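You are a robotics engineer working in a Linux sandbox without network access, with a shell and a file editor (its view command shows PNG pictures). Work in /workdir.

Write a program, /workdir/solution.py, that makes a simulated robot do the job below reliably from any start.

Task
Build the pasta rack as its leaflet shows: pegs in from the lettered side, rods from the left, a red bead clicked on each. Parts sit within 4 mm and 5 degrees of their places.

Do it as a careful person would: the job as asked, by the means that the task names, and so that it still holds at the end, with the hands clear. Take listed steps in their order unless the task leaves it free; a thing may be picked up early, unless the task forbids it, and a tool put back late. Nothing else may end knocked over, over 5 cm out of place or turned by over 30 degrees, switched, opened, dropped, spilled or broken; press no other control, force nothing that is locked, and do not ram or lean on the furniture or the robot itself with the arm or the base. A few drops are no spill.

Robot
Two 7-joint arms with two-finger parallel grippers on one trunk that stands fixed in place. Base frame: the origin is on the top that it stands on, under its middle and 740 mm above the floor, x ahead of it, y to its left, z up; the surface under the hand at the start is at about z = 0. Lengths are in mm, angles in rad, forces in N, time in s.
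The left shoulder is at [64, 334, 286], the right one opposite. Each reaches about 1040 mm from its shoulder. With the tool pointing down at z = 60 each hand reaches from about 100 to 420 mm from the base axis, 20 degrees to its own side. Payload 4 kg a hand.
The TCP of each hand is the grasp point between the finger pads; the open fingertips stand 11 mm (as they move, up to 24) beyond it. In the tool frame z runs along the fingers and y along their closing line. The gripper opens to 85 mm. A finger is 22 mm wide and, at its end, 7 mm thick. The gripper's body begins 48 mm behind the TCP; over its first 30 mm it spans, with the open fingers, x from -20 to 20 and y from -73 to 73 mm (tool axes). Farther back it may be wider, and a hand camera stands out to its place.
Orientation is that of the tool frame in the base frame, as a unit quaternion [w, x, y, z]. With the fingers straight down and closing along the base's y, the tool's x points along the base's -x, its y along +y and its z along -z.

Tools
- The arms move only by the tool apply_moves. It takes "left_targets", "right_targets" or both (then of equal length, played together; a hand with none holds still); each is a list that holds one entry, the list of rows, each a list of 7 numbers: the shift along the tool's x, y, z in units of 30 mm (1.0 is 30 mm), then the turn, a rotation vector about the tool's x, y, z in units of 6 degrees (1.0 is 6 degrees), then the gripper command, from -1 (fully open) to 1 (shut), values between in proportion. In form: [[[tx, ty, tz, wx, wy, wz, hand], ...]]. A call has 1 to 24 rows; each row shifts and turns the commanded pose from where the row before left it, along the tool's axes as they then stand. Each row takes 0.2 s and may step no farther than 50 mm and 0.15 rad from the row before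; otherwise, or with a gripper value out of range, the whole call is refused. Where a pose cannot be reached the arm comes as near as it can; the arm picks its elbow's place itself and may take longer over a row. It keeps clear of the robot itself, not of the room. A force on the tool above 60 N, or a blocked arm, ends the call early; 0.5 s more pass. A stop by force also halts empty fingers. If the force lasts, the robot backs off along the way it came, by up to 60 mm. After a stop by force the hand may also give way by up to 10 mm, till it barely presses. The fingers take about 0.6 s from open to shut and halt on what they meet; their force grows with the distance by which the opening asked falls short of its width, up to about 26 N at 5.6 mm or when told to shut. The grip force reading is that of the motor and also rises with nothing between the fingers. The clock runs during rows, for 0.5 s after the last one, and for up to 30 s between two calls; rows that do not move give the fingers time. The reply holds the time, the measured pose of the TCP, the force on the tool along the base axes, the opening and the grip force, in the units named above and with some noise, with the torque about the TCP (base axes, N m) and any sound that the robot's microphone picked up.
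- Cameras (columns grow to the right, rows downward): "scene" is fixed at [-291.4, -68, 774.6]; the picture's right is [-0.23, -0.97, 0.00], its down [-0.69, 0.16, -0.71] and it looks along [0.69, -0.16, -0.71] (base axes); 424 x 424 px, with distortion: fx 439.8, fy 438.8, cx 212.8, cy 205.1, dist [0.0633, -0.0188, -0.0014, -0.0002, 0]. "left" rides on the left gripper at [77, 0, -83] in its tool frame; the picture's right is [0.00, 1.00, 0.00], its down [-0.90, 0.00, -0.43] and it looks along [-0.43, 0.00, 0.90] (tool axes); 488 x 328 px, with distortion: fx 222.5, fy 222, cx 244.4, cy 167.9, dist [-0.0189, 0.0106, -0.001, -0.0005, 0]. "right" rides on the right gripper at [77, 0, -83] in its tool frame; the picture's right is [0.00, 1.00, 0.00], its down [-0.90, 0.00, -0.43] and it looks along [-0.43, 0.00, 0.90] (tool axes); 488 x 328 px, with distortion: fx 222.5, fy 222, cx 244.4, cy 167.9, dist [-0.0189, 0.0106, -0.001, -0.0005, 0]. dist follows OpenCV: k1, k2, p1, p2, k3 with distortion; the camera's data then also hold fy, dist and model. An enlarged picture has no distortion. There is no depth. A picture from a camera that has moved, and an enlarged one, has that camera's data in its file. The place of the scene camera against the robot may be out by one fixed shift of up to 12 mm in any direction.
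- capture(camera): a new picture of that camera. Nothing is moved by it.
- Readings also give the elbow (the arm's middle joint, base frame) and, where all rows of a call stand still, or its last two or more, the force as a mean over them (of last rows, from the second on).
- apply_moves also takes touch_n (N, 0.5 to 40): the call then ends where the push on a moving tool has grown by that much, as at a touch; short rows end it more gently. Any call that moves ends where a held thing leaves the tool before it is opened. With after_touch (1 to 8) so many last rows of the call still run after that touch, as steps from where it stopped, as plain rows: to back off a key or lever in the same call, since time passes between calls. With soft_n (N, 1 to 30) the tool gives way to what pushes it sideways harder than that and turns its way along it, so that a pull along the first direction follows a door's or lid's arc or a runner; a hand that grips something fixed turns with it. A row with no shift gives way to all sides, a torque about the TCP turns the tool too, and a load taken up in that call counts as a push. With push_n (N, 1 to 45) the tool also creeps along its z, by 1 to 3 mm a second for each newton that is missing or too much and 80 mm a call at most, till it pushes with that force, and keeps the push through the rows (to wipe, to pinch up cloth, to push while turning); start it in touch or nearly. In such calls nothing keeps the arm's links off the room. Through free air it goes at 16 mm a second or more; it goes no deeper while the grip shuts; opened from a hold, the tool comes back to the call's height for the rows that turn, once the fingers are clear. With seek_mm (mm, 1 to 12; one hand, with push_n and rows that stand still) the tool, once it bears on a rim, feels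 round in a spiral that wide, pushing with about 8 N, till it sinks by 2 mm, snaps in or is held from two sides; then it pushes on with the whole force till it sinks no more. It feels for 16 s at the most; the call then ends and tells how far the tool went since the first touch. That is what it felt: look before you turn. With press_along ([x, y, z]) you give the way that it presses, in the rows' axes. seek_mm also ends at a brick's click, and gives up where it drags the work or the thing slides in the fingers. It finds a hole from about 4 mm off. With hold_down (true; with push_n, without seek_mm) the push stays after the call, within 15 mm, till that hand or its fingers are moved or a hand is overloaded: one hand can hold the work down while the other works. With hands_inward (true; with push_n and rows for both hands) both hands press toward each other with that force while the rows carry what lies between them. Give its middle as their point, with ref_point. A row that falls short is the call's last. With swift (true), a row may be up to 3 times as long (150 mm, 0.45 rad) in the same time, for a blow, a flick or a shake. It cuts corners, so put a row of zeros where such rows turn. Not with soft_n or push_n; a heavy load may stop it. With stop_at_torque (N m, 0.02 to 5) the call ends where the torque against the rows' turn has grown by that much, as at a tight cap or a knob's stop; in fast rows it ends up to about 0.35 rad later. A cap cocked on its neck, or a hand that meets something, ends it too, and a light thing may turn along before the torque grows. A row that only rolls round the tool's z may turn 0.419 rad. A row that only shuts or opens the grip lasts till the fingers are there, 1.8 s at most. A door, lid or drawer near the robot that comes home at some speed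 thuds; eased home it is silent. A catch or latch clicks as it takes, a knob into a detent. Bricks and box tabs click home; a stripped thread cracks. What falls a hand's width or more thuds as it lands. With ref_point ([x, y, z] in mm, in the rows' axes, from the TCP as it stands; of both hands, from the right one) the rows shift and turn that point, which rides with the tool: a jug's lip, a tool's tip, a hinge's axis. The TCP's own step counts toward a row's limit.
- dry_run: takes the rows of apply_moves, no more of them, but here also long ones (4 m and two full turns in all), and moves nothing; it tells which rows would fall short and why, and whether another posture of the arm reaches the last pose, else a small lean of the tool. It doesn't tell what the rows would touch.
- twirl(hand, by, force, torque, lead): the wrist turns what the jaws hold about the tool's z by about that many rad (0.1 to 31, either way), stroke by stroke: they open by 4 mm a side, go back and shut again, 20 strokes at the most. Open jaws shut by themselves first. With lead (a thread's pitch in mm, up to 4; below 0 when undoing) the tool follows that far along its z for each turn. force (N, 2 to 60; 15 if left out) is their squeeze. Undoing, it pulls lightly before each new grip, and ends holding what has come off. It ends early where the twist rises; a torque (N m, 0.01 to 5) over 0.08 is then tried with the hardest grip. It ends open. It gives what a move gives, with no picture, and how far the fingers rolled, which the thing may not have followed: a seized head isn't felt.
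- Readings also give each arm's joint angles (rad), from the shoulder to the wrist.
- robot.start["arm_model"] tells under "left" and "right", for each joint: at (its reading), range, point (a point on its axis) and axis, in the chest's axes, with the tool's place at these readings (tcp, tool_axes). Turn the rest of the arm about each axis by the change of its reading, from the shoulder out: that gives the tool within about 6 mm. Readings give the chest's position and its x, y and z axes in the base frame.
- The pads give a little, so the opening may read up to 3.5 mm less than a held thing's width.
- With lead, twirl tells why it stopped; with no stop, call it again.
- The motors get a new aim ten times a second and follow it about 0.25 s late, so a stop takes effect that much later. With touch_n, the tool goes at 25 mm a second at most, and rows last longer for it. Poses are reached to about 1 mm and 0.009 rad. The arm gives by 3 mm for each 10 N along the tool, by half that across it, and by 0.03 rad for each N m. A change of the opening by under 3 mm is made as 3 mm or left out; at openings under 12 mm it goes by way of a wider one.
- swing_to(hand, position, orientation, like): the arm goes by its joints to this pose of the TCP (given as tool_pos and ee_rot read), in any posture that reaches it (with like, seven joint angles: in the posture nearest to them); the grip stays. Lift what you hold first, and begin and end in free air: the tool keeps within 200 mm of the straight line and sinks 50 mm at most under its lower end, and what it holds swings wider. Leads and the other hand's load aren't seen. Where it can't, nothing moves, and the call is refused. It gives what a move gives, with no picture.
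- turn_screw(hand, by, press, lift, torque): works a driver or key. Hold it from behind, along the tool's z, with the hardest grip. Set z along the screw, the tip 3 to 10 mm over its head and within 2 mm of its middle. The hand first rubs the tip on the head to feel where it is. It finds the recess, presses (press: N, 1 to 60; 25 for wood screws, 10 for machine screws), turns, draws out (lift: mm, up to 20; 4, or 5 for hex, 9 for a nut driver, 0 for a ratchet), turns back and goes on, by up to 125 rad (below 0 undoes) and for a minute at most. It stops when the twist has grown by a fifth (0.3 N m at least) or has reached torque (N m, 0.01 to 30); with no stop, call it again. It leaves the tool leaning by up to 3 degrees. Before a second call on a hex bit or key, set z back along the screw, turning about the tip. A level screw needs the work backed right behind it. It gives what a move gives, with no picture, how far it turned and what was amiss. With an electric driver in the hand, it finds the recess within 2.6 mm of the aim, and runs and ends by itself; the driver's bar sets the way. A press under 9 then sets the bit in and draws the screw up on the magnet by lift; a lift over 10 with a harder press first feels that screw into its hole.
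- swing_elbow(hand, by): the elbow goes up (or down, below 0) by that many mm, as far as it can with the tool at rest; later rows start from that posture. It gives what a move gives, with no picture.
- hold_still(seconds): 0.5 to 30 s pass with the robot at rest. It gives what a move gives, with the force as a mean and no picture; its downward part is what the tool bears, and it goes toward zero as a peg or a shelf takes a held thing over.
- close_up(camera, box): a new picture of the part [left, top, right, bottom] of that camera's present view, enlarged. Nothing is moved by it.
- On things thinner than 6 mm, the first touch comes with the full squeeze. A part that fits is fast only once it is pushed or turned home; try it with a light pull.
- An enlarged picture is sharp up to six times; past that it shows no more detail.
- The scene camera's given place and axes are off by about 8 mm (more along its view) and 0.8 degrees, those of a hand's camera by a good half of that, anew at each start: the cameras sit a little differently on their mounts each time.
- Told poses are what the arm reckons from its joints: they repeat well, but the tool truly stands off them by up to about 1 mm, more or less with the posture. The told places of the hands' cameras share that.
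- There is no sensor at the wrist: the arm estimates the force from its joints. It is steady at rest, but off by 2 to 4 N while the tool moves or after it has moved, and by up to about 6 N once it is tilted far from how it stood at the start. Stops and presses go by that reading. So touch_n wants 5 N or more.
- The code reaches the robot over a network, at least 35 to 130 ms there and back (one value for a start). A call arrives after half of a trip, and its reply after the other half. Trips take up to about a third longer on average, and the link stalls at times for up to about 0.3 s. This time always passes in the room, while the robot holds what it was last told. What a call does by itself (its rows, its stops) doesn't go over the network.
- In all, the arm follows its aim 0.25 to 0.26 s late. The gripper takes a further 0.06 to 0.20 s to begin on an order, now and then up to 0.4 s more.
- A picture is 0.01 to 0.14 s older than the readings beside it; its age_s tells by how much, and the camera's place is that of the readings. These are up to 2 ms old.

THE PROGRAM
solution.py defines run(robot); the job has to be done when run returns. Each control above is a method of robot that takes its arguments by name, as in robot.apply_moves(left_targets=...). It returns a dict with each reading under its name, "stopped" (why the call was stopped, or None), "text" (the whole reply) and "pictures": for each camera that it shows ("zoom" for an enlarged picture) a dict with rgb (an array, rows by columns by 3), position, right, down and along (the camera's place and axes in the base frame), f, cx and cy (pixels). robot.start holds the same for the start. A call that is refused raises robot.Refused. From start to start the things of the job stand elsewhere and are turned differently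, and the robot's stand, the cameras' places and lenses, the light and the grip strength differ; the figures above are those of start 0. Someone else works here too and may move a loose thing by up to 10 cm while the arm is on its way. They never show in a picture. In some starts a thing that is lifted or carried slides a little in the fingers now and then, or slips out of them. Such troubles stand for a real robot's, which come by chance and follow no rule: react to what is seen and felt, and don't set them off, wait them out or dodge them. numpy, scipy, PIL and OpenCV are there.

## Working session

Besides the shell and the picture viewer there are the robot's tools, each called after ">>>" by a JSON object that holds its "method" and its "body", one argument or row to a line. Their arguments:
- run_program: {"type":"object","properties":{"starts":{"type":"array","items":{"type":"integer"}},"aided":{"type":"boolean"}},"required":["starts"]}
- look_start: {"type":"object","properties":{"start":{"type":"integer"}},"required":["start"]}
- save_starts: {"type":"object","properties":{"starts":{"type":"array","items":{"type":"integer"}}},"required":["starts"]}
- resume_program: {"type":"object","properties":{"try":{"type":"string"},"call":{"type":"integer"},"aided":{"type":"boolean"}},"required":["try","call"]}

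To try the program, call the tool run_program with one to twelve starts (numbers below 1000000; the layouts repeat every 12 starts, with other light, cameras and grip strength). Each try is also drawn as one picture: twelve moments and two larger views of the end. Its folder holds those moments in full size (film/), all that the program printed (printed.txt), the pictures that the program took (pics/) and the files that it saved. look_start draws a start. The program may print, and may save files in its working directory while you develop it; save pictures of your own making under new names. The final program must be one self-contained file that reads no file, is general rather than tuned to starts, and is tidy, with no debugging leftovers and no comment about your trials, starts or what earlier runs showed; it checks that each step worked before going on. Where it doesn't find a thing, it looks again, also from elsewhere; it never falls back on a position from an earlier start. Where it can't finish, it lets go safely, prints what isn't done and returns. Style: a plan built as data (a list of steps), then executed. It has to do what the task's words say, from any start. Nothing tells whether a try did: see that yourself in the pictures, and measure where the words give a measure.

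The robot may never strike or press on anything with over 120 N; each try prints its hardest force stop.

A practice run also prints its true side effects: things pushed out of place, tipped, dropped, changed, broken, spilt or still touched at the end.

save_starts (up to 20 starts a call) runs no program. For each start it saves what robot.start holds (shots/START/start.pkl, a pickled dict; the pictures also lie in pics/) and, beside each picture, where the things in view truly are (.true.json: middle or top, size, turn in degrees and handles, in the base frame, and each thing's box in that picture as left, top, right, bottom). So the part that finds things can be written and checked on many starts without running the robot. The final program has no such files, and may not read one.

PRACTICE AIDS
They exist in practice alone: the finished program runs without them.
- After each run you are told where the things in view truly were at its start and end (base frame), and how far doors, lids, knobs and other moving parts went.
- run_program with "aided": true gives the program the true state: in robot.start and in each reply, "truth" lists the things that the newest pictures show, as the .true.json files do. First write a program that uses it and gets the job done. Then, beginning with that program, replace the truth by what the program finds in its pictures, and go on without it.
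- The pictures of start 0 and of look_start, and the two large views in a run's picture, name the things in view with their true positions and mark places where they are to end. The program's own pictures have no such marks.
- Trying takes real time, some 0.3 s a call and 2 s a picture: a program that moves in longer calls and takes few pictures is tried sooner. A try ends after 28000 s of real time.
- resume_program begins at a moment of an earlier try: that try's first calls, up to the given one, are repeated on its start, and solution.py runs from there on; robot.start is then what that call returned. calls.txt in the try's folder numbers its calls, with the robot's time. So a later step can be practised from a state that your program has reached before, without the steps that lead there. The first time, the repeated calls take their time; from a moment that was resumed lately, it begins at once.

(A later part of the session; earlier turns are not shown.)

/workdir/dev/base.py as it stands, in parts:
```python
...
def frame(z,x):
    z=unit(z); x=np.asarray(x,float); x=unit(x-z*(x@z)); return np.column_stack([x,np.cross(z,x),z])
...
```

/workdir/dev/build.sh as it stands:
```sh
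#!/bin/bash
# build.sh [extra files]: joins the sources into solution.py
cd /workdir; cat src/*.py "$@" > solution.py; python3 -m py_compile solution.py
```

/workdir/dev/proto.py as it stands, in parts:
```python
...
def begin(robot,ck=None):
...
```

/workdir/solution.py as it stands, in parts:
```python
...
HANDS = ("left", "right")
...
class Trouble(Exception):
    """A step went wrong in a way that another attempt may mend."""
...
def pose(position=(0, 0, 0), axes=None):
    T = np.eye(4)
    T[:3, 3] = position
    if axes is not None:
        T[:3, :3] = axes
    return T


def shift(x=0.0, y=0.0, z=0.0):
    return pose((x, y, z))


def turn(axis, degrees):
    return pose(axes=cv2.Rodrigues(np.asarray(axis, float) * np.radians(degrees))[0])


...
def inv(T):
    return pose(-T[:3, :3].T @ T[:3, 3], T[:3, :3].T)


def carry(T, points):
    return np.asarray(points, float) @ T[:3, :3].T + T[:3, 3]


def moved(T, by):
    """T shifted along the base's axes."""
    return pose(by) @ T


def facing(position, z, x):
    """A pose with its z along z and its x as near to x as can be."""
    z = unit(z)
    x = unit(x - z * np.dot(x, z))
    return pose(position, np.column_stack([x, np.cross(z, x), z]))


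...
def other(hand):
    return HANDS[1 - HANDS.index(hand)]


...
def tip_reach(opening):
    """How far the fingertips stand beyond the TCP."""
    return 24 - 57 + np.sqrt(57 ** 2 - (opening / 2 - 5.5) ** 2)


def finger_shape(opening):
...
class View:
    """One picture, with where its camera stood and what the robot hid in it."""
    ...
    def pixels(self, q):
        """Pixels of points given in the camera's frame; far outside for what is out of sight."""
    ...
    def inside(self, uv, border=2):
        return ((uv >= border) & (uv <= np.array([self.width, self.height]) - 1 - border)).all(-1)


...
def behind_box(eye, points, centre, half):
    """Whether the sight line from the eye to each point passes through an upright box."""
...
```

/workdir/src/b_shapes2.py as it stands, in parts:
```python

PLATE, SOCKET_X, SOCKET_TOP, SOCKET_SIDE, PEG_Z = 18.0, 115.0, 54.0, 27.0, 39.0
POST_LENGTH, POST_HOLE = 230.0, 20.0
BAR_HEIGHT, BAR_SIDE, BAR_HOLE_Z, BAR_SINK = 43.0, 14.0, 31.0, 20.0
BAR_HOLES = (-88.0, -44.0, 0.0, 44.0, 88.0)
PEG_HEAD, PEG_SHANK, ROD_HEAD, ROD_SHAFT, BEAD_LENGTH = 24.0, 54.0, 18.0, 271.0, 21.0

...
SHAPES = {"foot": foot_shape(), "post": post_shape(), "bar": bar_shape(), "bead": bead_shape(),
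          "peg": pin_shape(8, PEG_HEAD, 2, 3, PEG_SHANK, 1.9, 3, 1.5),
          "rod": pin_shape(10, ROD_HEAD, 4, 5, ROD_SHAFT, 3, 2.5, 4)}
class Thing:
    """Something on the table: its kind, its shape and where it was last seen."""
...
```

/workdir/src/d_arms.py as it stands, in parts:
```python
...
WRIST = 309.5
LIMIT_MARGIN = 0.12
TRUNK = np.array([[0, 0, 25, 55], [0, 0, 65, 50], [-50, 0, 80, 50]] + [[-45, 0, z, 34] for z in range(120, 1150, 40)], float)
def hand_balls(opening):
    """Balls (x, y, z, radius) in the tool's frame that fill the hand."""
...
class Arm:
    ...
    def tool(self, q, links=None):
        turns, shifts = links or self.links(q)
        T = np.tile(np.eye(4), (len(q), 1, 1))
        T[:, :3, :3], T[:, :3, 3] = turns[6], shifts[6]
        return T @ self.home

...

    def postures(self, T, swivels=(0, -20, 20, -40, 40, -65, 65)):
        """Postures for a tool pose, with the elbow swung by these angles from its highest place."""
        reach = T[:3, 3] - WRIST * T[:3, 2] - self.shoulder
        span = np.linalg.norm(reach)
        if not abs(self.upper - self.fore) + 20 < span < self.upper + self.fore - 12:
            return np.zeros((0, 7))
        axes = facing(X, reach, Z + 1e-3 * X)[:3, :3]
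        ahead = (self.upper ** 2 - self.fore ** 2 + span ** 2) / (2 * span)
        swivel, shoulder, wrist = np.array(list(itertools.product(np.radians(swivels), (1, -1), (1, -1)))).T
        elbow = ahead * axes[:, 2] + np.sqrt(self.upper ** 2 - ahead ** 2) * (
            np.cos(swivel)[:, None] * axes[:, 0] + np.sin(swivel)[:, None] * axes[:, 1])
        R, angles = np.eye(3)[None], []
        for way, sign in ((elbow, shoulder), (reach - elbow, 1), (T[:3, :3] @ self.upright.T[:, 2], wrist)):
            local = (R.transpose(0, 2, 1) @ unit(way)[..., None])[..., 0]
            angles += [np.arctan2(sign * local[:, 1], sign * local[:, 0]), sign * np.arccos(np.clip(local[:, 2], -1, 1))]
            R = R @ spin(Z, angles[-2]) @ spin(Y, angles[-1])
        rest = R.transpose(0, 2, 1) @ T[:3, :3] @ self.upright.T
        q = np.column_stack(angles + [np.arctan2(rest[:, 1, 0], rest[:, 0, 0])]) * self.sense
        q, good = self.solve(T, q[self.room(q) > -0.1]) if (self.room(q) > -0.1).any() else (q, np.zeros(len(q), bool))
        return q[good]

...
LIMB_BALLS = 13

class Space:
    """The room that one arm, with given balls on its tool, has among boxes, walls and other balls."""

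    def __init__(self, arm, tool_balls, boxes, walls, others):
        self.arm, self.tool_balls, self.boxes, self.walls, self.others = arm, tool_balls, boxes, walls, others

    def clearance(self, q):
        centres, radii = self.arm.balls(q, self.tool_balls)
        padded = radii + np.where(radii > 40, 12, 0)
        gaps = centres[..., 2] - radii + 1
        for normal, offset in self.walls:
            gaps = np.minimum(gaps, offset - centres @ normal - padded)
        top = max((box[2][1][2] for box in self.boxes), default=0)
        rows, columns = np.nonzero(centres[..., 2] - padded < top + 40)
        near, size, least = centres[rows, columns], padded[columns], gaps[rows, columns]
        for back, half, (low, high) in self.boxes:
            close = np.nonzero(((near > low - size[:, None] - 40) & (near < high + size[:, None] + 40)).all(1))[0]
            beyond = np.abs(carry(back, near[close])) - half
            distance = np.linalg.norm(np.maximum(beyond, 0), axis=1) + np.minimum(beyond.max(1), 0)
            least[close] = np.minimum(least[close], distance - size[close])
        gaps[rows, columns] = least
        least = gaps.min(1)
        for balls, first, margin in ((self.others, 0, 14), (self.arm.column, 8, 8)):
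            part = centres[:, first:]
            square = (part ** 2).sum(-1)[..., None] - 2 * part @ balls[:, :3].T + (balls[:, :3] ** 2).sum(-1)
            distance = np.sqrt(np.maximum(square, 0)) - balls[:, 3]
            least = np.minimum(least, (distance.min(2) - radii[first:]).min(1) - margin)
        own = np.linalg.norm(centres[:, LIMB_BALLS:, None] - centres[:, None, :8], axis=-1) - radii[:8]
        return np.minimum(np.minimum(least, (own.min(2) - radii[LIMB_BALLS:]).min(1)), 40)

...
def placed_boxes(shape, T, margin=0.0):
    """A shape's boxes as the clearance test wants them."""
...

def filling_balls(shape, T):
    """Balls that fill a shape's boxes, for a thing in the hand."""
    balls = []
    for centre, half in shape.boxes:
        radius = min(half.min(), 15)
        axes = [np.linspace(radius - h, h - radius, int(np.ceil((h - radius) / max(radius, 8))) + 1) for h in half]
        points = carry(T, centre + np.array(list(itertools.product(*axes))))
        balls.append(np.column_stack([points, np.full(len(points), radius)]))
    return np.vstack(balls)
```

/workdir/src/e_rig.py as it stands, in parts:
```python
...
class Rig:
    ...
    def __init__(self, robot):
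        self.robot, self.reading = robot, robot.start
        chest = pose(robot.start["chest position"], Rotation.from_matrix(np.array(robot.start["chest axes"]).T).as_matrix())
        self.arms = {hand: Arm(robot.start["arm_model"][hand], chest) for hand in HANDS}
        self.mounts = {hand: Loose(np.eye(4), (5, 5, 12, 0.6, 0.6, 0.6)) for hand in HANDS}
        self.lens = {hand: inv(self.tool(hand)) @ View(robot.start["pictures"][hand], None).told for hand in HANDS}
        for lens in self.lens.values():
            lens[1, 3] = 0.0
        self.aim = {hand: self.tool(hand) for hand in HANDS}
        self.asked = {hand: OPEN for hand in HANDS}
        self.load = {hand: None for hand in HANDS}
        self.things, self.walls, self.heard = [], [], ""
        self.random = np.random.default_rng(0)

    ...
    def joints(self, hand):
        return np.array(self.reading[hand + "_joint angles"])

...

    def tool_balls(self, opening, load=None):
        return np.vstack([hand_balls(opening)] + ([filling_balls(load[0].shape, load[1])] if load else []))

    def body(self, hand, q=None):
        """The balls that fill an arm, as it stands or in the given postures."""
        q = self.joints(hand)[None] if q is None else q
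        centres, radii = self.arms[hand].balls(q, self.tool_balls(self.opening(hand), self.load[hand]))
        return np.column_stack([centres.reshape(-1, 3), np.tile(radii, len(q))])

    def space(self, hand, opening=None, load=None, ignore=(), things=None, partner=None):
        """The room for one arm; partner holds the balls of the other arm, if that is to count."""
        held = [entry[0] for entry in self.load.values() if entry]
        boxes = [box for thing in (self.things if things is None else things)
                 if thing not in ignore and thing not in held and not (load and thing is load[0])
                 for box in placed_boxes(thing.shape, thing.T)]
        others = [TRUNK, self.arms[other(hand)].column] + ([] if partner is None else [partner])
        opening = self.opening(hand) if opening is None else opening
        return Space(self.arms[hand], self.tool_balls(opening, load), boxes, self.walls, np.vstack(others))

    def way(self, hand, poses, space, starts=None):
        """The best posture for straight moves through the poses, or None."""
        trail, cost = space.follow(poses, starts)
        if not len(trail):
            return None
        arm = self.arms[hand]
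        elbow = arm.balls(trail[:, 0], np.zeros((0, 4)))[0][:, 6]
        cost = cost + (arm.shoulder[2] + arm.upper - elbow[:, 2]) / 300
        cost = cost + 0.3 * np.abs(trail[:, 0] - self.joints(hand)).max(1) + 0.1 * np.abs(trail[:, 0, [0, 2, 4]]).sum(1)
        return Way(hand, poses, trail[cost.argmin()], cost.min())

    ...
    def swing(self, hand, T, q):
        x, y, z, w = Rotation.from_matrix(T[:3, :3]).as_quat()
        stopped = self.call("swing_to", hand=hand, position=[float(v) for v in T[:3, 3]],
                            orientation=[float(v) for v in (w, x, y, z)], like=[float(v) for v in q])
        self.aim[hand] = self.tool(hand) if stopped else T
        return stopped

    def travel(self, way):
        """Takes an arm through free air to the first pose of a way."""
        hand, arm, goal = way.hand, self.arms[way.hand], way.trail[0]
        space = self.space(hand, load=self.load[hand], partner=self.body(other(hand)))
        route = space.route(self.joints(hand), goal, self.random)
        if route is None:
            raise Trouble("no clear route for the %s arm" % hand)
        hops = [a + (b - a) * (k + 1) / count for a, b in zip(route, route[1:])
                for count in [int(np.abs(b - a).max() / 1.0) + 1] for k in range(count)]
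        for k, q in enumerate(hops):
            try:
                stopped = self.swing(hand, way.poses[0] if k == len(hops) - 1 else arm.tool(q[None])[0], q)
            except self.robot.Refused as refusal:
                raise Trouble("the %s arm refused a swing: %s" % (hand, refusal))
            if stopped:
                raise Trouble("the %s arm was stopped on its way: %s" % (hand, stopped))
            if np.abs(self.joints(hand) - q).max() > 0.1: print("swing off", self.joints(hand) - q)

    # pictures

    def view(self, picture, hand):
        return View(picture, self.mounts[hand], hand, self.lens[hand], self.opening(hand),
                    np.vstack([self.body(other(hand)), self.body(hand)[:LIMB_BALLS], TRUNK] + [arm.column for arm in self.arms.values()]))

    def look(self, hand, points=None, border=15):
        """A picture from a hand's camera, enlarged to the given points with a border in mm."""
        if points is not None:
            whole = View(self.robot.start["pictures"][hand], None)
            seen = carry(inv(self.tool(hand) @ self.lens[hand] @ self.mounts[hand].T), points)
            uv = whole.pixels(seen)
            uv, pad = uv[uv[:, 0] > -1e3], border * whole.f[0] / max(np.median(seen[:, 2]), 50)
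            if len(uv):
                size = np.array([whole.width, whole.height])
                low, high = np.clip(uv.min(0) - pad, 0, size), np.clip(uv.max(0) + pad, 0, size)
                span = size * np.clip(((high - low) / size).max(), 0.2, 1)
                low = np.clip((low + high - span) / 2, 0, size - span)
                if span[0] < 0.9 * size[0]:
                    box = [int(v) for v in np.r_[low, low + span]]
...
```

View /tmp/m.png

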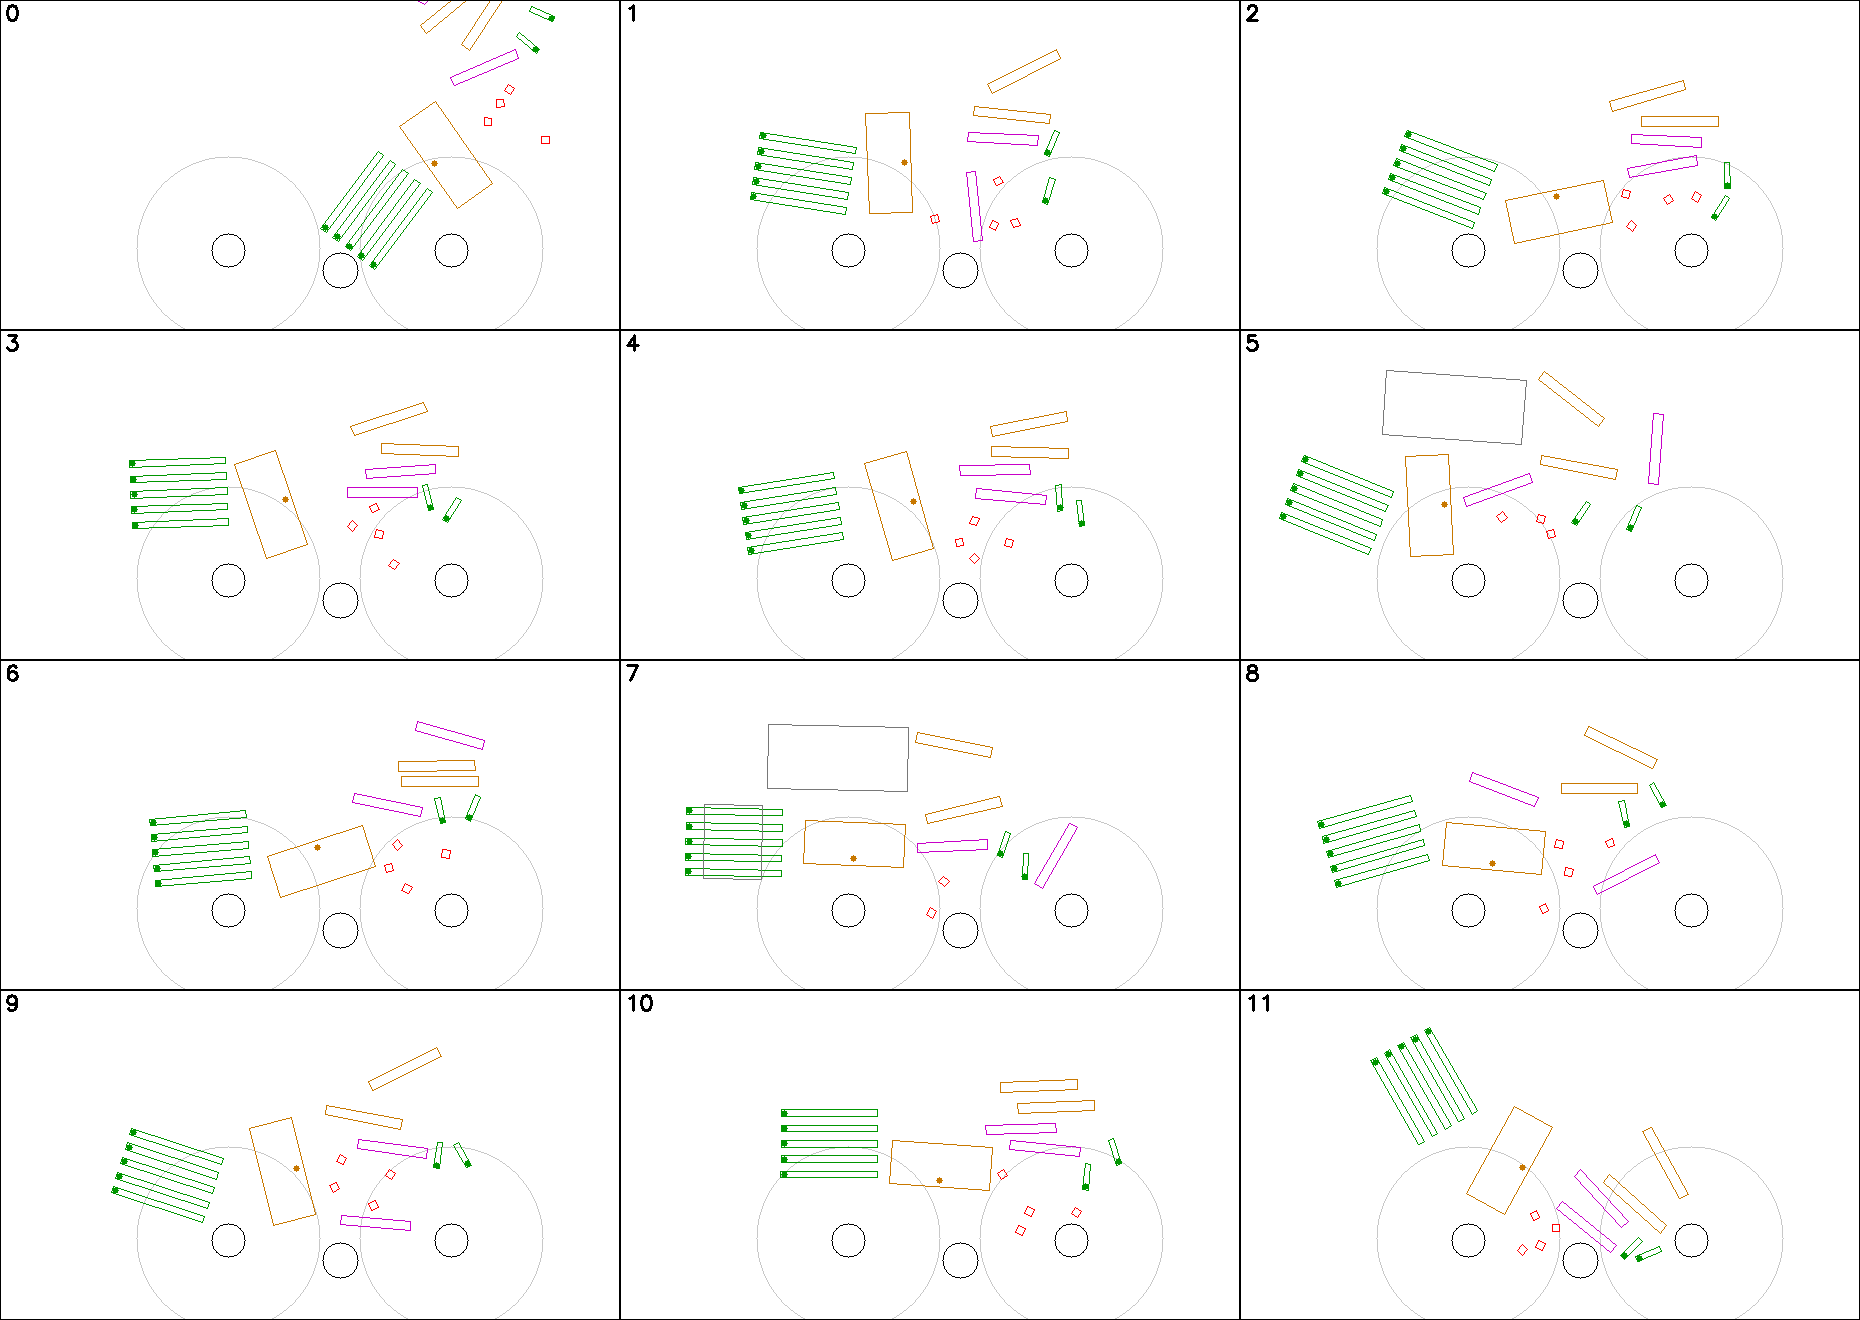

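```bash
cd /workdir; python3 - <<'EOF'
s=open('src/d_arms.py').read()
old=s[s.index("class Space:"):s.index("        for balls, first, margin in")]
new='''def box_gaps(box, centres, radii):
    """How far each ball stays from a placed box."""
    beyond = np.abs(carry(box[0], centres)) - box[1]
    return np.linalg.norm(np.maximum(beyond, 0), axis=-1) + np.minimum(beyond.max(-1), 0) - radii


class Space:
    """The room that one arm has among boxes, walls and other balls.

    Its tool bears the hand's balls and the load's; the load may touch the boxes called mates.
    """

    def __init__(self, arm, hand, load, boxes, mates, walls, others):
        self.arm, self.tool_balls, self.walls, self.others = arm, np.vstack([hand, load]), walls, others
        self.bare = LIMB_BALLS + len(hand)
        self.boxes = [(box, np.inf) for box in boxes] + [(box, self.bare) for box in mates]
        self.top = max((box[2][1][2] for box, _ in self.boxes), default=0)

    def surroundings(self, centres, radii, first=0):
        """For each set of balls, its least distance from the table, the walls and the boxes."""
        padded = radii + np.where(radii > 40, 10, 0)
        gaps = centres[..., 2] - radii + np.where(np.arange(len(radii)) + first < self.bare, 0.5, 6)
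        for normal, offset in self.walls:
            gaps = np.minimum(gaps, offset - centres @ normal - padded)
        rows, columns = np.nonzero(centres[..., 2] - padded < self.top + 30)
        near, size, least = centres[rows, columns], padded[columns], gaps[rows, columns]
        if len(near):
            reach = size[:, None] + 30
            lowest, highest = near - reach, near + reach
            bottom, top = lowest.min(0), highest.max(0)
            for box, limit in self.boxes:
                low, high = box[2]
                if (top > low).all() and (bottom < high).all():
                    close = np.nonzero(((highest > low) & (lowest < high)).all(1) & (columns + first < limit))[0]
                    least[close] = np.minimum(least[close], box_gaps(box, near[close], size[close]))
            gaps[rows, columns] = least
        return gaps.min(1)

    def tool_clearance(self, poses):
        """The clearance of the hand and its load alone, at each of the tool's poses."""
        poses = np.array(poses)
        centres = self.tool_balls[:, :3] @ poses[:, :3, :3].transpose(0, 2, 1) + poses[:, None, :3, 3]
        return self.surroundings(centres, self.tool_balls[:, 3], LIMB_BALLS)

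    def clearance(self, q):
        centres, radii = self.arm.balls(q, self.tool_balls)
        least = self.surroundings(centres, radii)
'''
s=s.replace(old,new).replace("radii[LIMB_BALLS:]).min(1)), 40)","radii[LIMB_BALLS:]).min(1)), 30)")
s=s.replace('''    def postures(self, T,''','''    def stretch(self, T):
        """How awkward the wrist's distance from the shoulder is: 0 at best, 1 at the limits."""
        span = np.linalg.norm(T[..., :3, 3] - WRIST * T[..., :3, 2] - self.shoulder, axis=-1)
        least = np.sqrt(self.upper ** 2 + self.fore ** 2 + 2 * self.upper * self.fore * np.cos(self.high[3] - LIMIT_MARGIN))
        most = self.upper + self.fore - 12
        return ((2 * span - least - most) / (most - least)) ** 4

    def postures(self, T,''')
open('src/d_arms.py','w').write(s)

s=open('src/e_rig.py').read()
old=s[s.index("    def tool_balls(self"):s.index("    def way(self")]
new='''    def body(self, hand, q=None):
        """The balls that fill an arm with its load, as it stands or in the given postures."""
        q = self.joints(hand)[None] if q is None else q
        borne = np.vstack([hand_balls(self.opening(hand)), filling_balls(self.load[hand])])
        centres, radii = self.arms[hand].balls(q, borne)
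        return np.column_stack([centres.reshape(-1, 3), np.tile(radii, len(q))])

    def space(self, hand, opening=None, load=None, things=None, mates=(), partner=None):
        """The room for one arm among things; partner holds the other arm's balls, if it is to count."""
        held = [entry[0] for entry in (load, *self.load.values()) if entry]
        things = [thing for thing in (self.things if things is None else things) if thing not in held]
        boxes, touched = ([box for thing in things if (thing in mates) == wanted for box in placed_boxes(thing.shape, thing.T)]
                          for wanted in (False, True))
        others = [TRUNK, self.arms[other(hand)].column] + ([] if partner is None else [partner])
        opening = self.opening(hand) if opening is None else opening
        return Space(self.arms[hand], hand_balls(opening), filling_balls(load), boxes, touched, self.walls, np.vstack(others))

'''
s=s.replace(old,new)
old=s[s.index("    def travel(self"):s.index("        hops = [")]
new='''    def travel(self, way):
        """Takes an arm through free air to a way's first pose; the other arm makes room if it must."""
        hand, partner = way.hand, other(way.hand)
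        alone = self.space(hand, load=self.load[hand])
        needed = self.body(hand, way.trail[::2])
        for attempt in range(3):
            if partner in self.busy or self.space(partner, load=self.load[partner], things=[], partner=needed).clearance(
                    self.joints(partner)[None])[0] > 10:
                space = self.space(hand, load=self.load[hand], partner=self.body(partner))
                route = space.route(self.joints(hand), way.trail[0], self.random)
                if route:
                    return self.follow(hand, route, way.poses[0])
                route = alone.route(self.joints(hand), way.trail[0], self.random)
                if not route or partner in self.busy:
                    break
                needed = self.body(hand, np.vstack([np.linspace(a, b, 8) for a, b in zip(route, route[1:])] + [way.trail[::2]]))
            self.park(partner, needed)
        raise Trouble("no clear route for the %s arm" % hand)

    def park(self, hand, avoid=np.zeros((0, 4))):
        """Puts an arm up where it is clear of the other arm and of the given balls."""
        arm, now, partner = self.arms[hand], self.joints(hand), self.body(other(hand))
        choices = np.array([(a, b * sign, 0 if sign > 0 else np.sign(now[2]) * 2.8, c, now[4] / 2, d, now[6])
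                            for a in np.linspace(-2.8, 2.8, 15) for b in (-0.3, 0, 0.3, 0.6) for sign in (1, -1)
                            for c in (0.9, 1.5) for d in (1.2, -1.2)])
        space = self.space(hand, load=self.load[hand], partner=partner)
        choices = choices[(space.clearance(choices) > 29) & (arm.tool(choices)[:, 2, 3] > 400)]
        wide = self.space(hand, load=self.load[hand], things=[], partner=np.vstack([partner, avoid + (0, 0, 0, 30)]))
        for q in sorted(choices, key=lambda q: np.abs(q - now).max() + 0.3 * np.abs(q - now).sum()):
            route = wide.clearance(q[None])[0] > 20 and space.route(now, q, self.random)
            if route:
                return self.follow(hand, route, arm.tool(q[None])[0])
        raise Trouble("no place to rest the %s arm" % hand)

    def follow(self, hand, route, end):
        arm = self.arms[hand]
'''
s=s.replace(old,new).replace("self.swing(hand, way.poses[0] if k","self.swing(hand, end if k")
s=s.replace('self.things, self.walls, self.heard = [], [], ""','self.things, self.walls, self.busy = [], [], set()')
open('src/e_rig.py','w').write(s)

s=open('src/d_arms.py').read()
old=s[s.index("def filling_balls"):]
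new='''def filling_balls(load):
    """Balls that fill a load: a thing and its pose in the tool's frame."""
    balls = [np.zeros((0, 4))]
    for centre, half in load[0].shape.boxes if load else ():
        radius = min(half.min(), 15)
        spacing = max(radius, 8) * (1 if np.median(half) < 40 else 2.5)
        axes = [np.linspace(radius - h, h - radius, int(np.ceil((h - radius) / spacing)) + 1) for h in half]
        points = carry(load[1], centre + np.array(list(itertools.product(*axes))))
        balls.append(np.column_stack([points, np.full(len(points), radius)]))
    return np.vstack(balls)
'''
open('src/d_arms.py','w').write(s.replace(old,new))
EOF
cat > src/f_plan.py <<'EOF'


# ------------------------------------------------------------------ the plan

Step = namedtuple("Step", "name kind seat way depth")


def leaflet_steps():
    """The steps in the leaflet's order: each part's seat in the foot's frame, its way in, and how far that goes."""
    sides = (("left", -SOCKET_X), ("right", SOCKET_X))
    bar_z = SOCKET_FLOOR + POST_LENGTH - BAR_SINK
    rod_z, face = bar_z + BAR_HOLE_Z, SOCKET_X + BAR_SIDE
    steps = [Step(side + " post", "post", shift(x, 0, SOCKET_FLOOR), -Z, SOCKET_TOP - SOCKET_FLOOR) for side, x in sides]
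    steps += [Step(side + " peg", "peg", facing((x, -SOCKET_SIDE, PEG_Z), Y, Z), Y, PEG_SHANK) for side, x in sides]
    steps += [Step(side + " cross bar", "bar", shift(x, 0, bar_z), -Z, BAR_SINK) for side, x in sides]
    steps += [Step("rod %d" % n, "rod", facing((-face, y, rod_z), X, Z), X, ROD_SHAFT) for n, y in enumerate(BAR_HOLES, 1)]
    steps += [Step("bead %d" % n, "bead", facing((ROD_SHAFT - face - BEAD_SINK, y, rod_z), X, Z), -X, BEAD_SINK)
              for n, y in enumerate(BAR_HOLES, 1)]
    return steps


# ------------------------------------------------------------------ grasps

Grasp = namedtuple("Grasp", "G width tilt cost")
Grip = namedtuple("Grip", "closing width depth points")

GRIPS = {"foot": [Grip(X, 42, 16, [(x, 0, 39) for x in (-SOCKET_X, SOCKET_X)])],
         "post": [Grip(closing, width, 12, [(0, 0, z) for z in (100, 75, 130, 165, 45, 195)]) for closing, width in ((Y, 30), (X, 18))],
         "bar": [Grip(X, 28, 14, [(0, y, 30) for y in (0, -35, 35, -70, 70)]), Grip(Z, 43, 12, [(0, y, 21.5) for y in (-45, 45)])],
         "peg": [Grip(Y, 16, 6, [(0, 0, -14), (0, 0, -17)])],
         "rod": [Grip(Y, 20, 7, [(0, 0, -11), (0, 0, -14)]), Grip(Y, 10, 7, [(0, 0, z) for z in (115, 60, 170)])],
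         "bead": [Grip(Y, 22, 9, [(0, 0, 12)])]}
SYMMETRY = {"foot": 1, "post": 2, "bar": 2, "peg": 18, "rod": 18, "bead": 18}
RESTING = {"foot": pose(), "post": facing((0, 0, 9), X, Z), "bar": pose(), "bead": pose(),
           "peg": facing((0, 0, 8), X, Z), "rod": facing((0, 0, 10), X, Z)}
TILTS = (0, 15, -15, 27, -27, 38, -38, 48, -48, 58, -58)
BEST_TILT = {"post": 45, "peg": 30, "bar": 0, "rod": 30, "bead": 0}
GAPE = 12.0
STANDOFF = {"post": 12.0, "peg": 8.0, "bar": 12.0, "rod": 10.0, "bead": 30.0}


def alike(kind, T):
    """The poses in which a part is just as it is in T."""
    return [T @ turn(Z, 360 * k / SYMMETRY[kind]) for k in range(SYMMETRY[kind])]


def leaning(point, down, toward, tilt, camera, depth, width):
    """The tool's pose with its fingers leaning from down to toward and pinching the point.

    Their lowest corner lies depth beyond the point; camera tells on which side that is.
    """
    sine, cosine, sign = np.sin(np.radians(abs(tilt))), np.cos(np.radians(tilt)), np.sign(tilt) or 1
    z, x = cosine * down + sign * sine * toward, cosine * toward - sign * sine * down
    behind = depth * sine / cosine
    ahead = min(depth * cosine / max(sine, 1e-6), 22 / cosine - behind)
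    corner = np.array(point, float) + depth * down - sign * (ahead - behind) / 2 * toward
    return facing(corner + sign * 11 * x - tip_reach(width) * z, z, camera * x)


def grasps(kind, T):
    """The ways to take a part that rests at T, with the tool's pose in the part's frame."""
    up = np.round(T[2, :3])
    middle = Thing(kind, pose()).middle
    found = []
    for closing, width, depth, points in GRIPS[kind]:
        if closing @ up != 0:
            continue
        balls, boxes = hand_balls(width + GAPE), placed_boxes(SHAPES[kind], pose())
        for point, tilt, camera in itertools.product(points, TILTS, (1, -1)):
            G = leaning(point, -up, np.cross(up, closing), tilt, camera, min(depth, carry(T, point)[2] - 2), width)
            if min(box_gaps(box, carry(G, balls[:, :3]), balls[:, 3]).min() for box in boxes) > 1:
                found.append(Grasp(G, width, abs(tilt), np.linalg.norm((point - middle) * (1 - up ** 2)) / 100))
    return found


def tool_path(step, seat, G):
    """The tool's poses from before the entry to the seat, and back off the seated part."""
    way = seat[:3, :3] @ step.seat[:3, :3].T @ step.way if step.kind in ("post", "bar") else seat[:3, 2] * (step.way @ step.seat[:3, 2])
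    before = moved(seat, -way * (step.depth + STANDOFF[step.kind] + 20))
    return [before @ G, seat @ G, seat @ G @ shift(z=-45)]


class Planner:
    """Chooses hands, grasps and places for the rig."""

    def __init__(self, rig):
        self.rig = rig

    def in_sight(self, hand, kind, grasp):
        """Whether the hand's camera sees what it must while it fits a part held like that."""
        wanted = {"post": [(0, 0, -10), (0, 0, 10)], "bar": [], "bead": [(0, 0, -28)],
                  "peg": [(0, 0, PEG_SHANK + 8), (0, 0, PEG_SHANK - 10)], "rod": [(0, 0, ROD_SHAFT + 10)]}[kind]
        if not wanted:
            return True
        lens = self.rig.lens[hand] @ self.rig.mounts[hand].T
        points = carry(inv(grasp.G), wanted)
        whole = View(self.rig.robot.start["pictures"][hand], None)
        hidden = any(behind_box(lens[:3, 3], points, centre, half + 1).any() for centre, half in finger_shape(grasp.width).boxes)
        return not hidden and whole.inside(whole.pixels(carry(inv(lens), points)), 15).all()

    def fittings(self, step, foot, rest, things, hands=HANDS):
        """Likely ways to fit a part that rests like that: (cost, hand, grasp, seat), best first."""
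        found, seats = [], alike(step.kind, foot @ step.seat)
        for hand in hands:
            spaces = {}
            for grasp in grasps(step.kind, rest):
                if not self.in_sight(hand, step.kind, grasp):
                    continue
                paths = np.array([tool_path(step, seat, grasp.G) for seat in seats])
                stretch = self.rig.arms[hand].stretch(paths).max(1)
                good = np.nonzero((stretch < 1) & (paths[:, 0, 2, 2] < 0.3))[0]
                if len(good):
                    if grasp.width not in spaces:
                        spaces[grasp.width] = self.rig.space(hand, grasp.width + GAPE / 2, things=things)
                    room = spaces[grasp.width].tool_clearance(paths[good].reshape(-1, 4, 4)).reshape(-1, 3).min(1)
                    cost = stretch[good] + np.maximum(8 - room, 0) / 8 + abs(grasp.tilt - BEST_TILT[step.kind]) / 25
                    cost += grasp.cost / 2 + (1 + paths[good, 0, 2, 2]) / 2
                    found += [(c, hand, grasp, seats[k]) for c, k, r in zip(cost, good, room) if r > 0.5]
        return sorted(found, key=lambda entry: entry[0])

    def fit_way(self, step, hand, grasp, seat, things, rack, partner=None):
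        load = (Thing(step.kind, seat), inv(grasp.G))
        path = tool_path(step, seat, grasp.G)
        way = self.rig.way(hand, path[:2], self.rig.space(hand, grasp.width, load, things, rack, partner))
        bare = self.rig.space(hand, grasp.width + GAPE / 2, things=things, partner=partner)
        return way and self.rig.way(hand, path[1:], bare, way.trail[-1:]) and way

    def pick_way(self, hand, thing, T, grasp, things):
        """The way down to a thing that lies at T and up again with it."""
        at = T @ grasp.G
        space = self.rig.space(hand, grasp.width + GAPE, things=[t for t in things if t is not thing], partner=self.rig.fixed(hand))
        if self.rig.arms[hand].stretch(at) < 1 and space.tool_clearance([at])[0] > 0:
            for back in (-at[:3, 2] * 55 + 25 * Z, 70 * Z):
                way = self.rig.way(hand, [moved(at, back), at, moved(at, 70 * Z)], space)
                if way:
                    return way
        return None

    def lies(self, thing):
        return [T for T in alike(thing.kind, thing.T) if T[2, :3] @ thing.T[2, :3] > 0.999]

    def direct(self, step, foot, thing, rack, hands=HANDS):
        """The best way to take the thing from where it lies straight to its seat, or None."""
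        things, found, picks = [t for t in self.rig.things if t is not thing], [], {}
        options = [(cost + self.rig.arms[hand].stretch(T @ grasp.G), hand, grasp, seat, k, T)
                   for cost, hand, grasp, seat in self.fittings(step, foot, thing.T, things, hands)
                   for k, T in enumerate(self.lies(thing))]
        failed = set()
        for cost, hand, grasp, seat, k, T in sorted(options, key=lambda option: option[0]):
            if (hand, id(grasp), id(seat)) in failed:
                continue
            if (hand, id(grasp), k) not in picks:
                picks[hand, id(grasp), k] = self.pick_way(hand, thing, T, grasp, things)
            pick = picks[hand, id(grasp), k]
            way = pick and self.fit_way(step, hand, grasp, seat, things, rack, self.rig.fixed(hand))
            if way:
                found.append((cost + (pick.cost + way.cost) / 2, pick, T, grasp, seat))
            elif pick:
                failed.add((hand, id(grasp), id(seat)))
            if len(found) == 4:
                break
        return min(found, key=lambda entry: entry[0], default=None)
EOF
python3 - <<'EOF'
s=open('/workdir/src/b_shapes2.py').read()
s=s.replace("PLATE, SOCKET_X, SOCKET_TOP, SOCKET_SIDE, PEG_Z = 18.0, 115.0, 54.0, 27.0, 39.0","PLATE, SOCKET_X, SOCKET_FLOOR, SOCKET_TOP, SOCKET_SIDE, PEG_Z = 18.0, 115.0, 20.0, 54.0, 27.0, 39.0")
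s=s.replace("PEG_HEAD, PEG_SHANK, ROD_HEAD, ROD_SHAFT, BEAD_LENGTH = 24.0, 54.0, 18.0, 271.0, 21.0","PEG_HEAD, PEG_SHANK, ROD_HEAD, ROD_SHAFT, BEAD_LENGTH, BEAD_SINK = 24.0, 54.0, 18.0, 271.0, 21.0, 12.0")
open('/workdir/src/b_shapes2.py','w').write(s)
s=open('/workdir/src/e_rig.py').read()
s=s.replace('''    def space(self, hand''','''    def fixed(self, hand):
        """The other arm's balls, if it is busy and can't make room."""
        return self.body(other(hand)) if other(hand) in self.busy else None

    def space(self, hand''')
open('/workdir/src/e_rig.py','w').write(s)
EOF
dev/build.sh dev/proto.py; cat > /tmp/t.py <<'EOF'
exec(open('/workdir/solution.py').read())
class R: start=pickle.load(open('/workdir/shots/10/start.pkl','rb')); Refused=Exception
rig,t=begin(R); foot=t[0]; P=Planner(rig); rack=[foot]
for st in leaflet_steps():
    t0=time.time(); res=[]
    for th in [x for x in t if x.kind==st.kind and x not in rack]:
        d=P.direct(st,foot.T,th,rack); res.append((d,th))
    print(st.name,'%.1fs'%(time.time()-t0),[d and (round(d[0],1),d[1].hand,d[3].tilt,np.round(d[3].G[:3,3]).tolist(),int(d[3].G[2,0]>0)) for d,_ in res])
    d,th=min(res,key=lambda r:r[0][0] if r[0] else 99); th.T=foot.T@st.seat; rack.append(th)
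EOF
python3 /tmp/t.py
```

```text
left post 0.5s [(np.float64(2.6), 'right', 48, [17.0, 0.0, 139.0], 0), (np.float64(2.6), 'right', 48, [17.0, 0.0, 174.0], 1)]
right post 0.2s [(np.float64(2.8), 'right', 48, [17.0, 0.0, 139.0], 0)]
left peg 0.4s [None, None]
right peg 0.2s [None]
left cross bar 0.4s [(np.float64(2.2), 'left', 0, [0.0, 0.0, 39.0], 0), (np.float64(1.5), 'left', 0, [0.0, -35.0, 39.0], 0)]
right cross bar 0.2s [(np.float64(1.5), 'left', 0, [0.0, 0.0, 39.0], 0)]
rod 1 4.5s [(np.float64(4.9), 'left', 27, [19.0, 0.0, -20.0], 0), (np.float64(4.9), 'left', 27, [19.0, 0.0, -20.0], 0), (np.float64(4.9), 'left', 27, [19.0, 0.0, -20.0], 0), (np.float64(4.9), 'left', 27, [19.0, 0.0, -20.0], 0), (np.float64(5.0), 'left', 27, [19.0, 0.0, -20.0], 0)]
rod 2 4.5s [(np.float64(4.4), 'left', 27, [19.0, 0.0, -20.0], 0), (np.float64(4.9), 'left', 27, [19.0, 0.0, -20.0], 0), (np.float64(4.9), 'left', 27, [19.0, 0.0, -20.0], 0), (np.float64(4.9), 'left', 27, [19.0, 0.0, -20.0], 0)]
rod 3 3.9s [(np.float64(4.8), 'left', 27, [19.0, 0.0, -20.0], 0), (np.float64(4.8), 'left', 27, [19.0, 0.0, -20.0], 0), (np.float64(4.8), 'left', 27, [19.0, 0.0, -20.0], 0)]
rod 4 2.8s [(np.float64(4.6), 'left', 27, [19.0, 0.0, -20.0], 0), (np.float64(4.6), 'left', 27, [19.0, 0.0, -20.0], 0)]
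rod 5 1.5s [(np.float64(4.2), 'left', 27, [19.0, 0.0, -20.0], 0)]
bead 1 3.1s [(np.float64(5.8), 'right', 38, [8.0, 0.0, 28.0], 0), (np.float64(6.3), 'right', 58, [-10.0, 0.0, 25.0], 1), (np.float64(6.0), 'right', 48, [9.0, 0.0, 27.0], 0), (np.float64(6.3), 'right', 58, [10.0, 0.0, 25.0], 1), (np.float64(6.3), 'right', 58, [-10.0, 0.0, 25.0], 1)]
bead 2 1.7s [(np.float64(6.0), 'right', 58, [-10.0, 0.0, 25.0], 1), (np.float64(5.5), 'right', 48, [9.0, 0.0, 27.0], 0), (np.float64(5.8), 'right', 48, [-9.0, 0.0, 27.0], 0), (np.float64(5.9), 'right', 48, [9.0, 0.0, 27.0], 0)]
bead 3 1.2s [(np.float64(6.2), 'right', 27, [-8.0, 0.0, 29.0], 1), (np.float64(5.6), 'right', 48, [-9.0, 0.0, 27.0], 0), (np.float64(5.6), 'right', 48, [-9.0, 0.0, 27.0], 0)]
bead 4 0.9s [(np.float64(5.8), 'right', 27, [-8.0, 0.0, 29.0], 1), (np.float64(5.6), 'right', 48, [-9.0, 0.0, 27.0], 0)]
bead 5 0.6s [(np.float64(5.5), 'right', 27, [-8.0, 0.0, 29.0], 1)]
```

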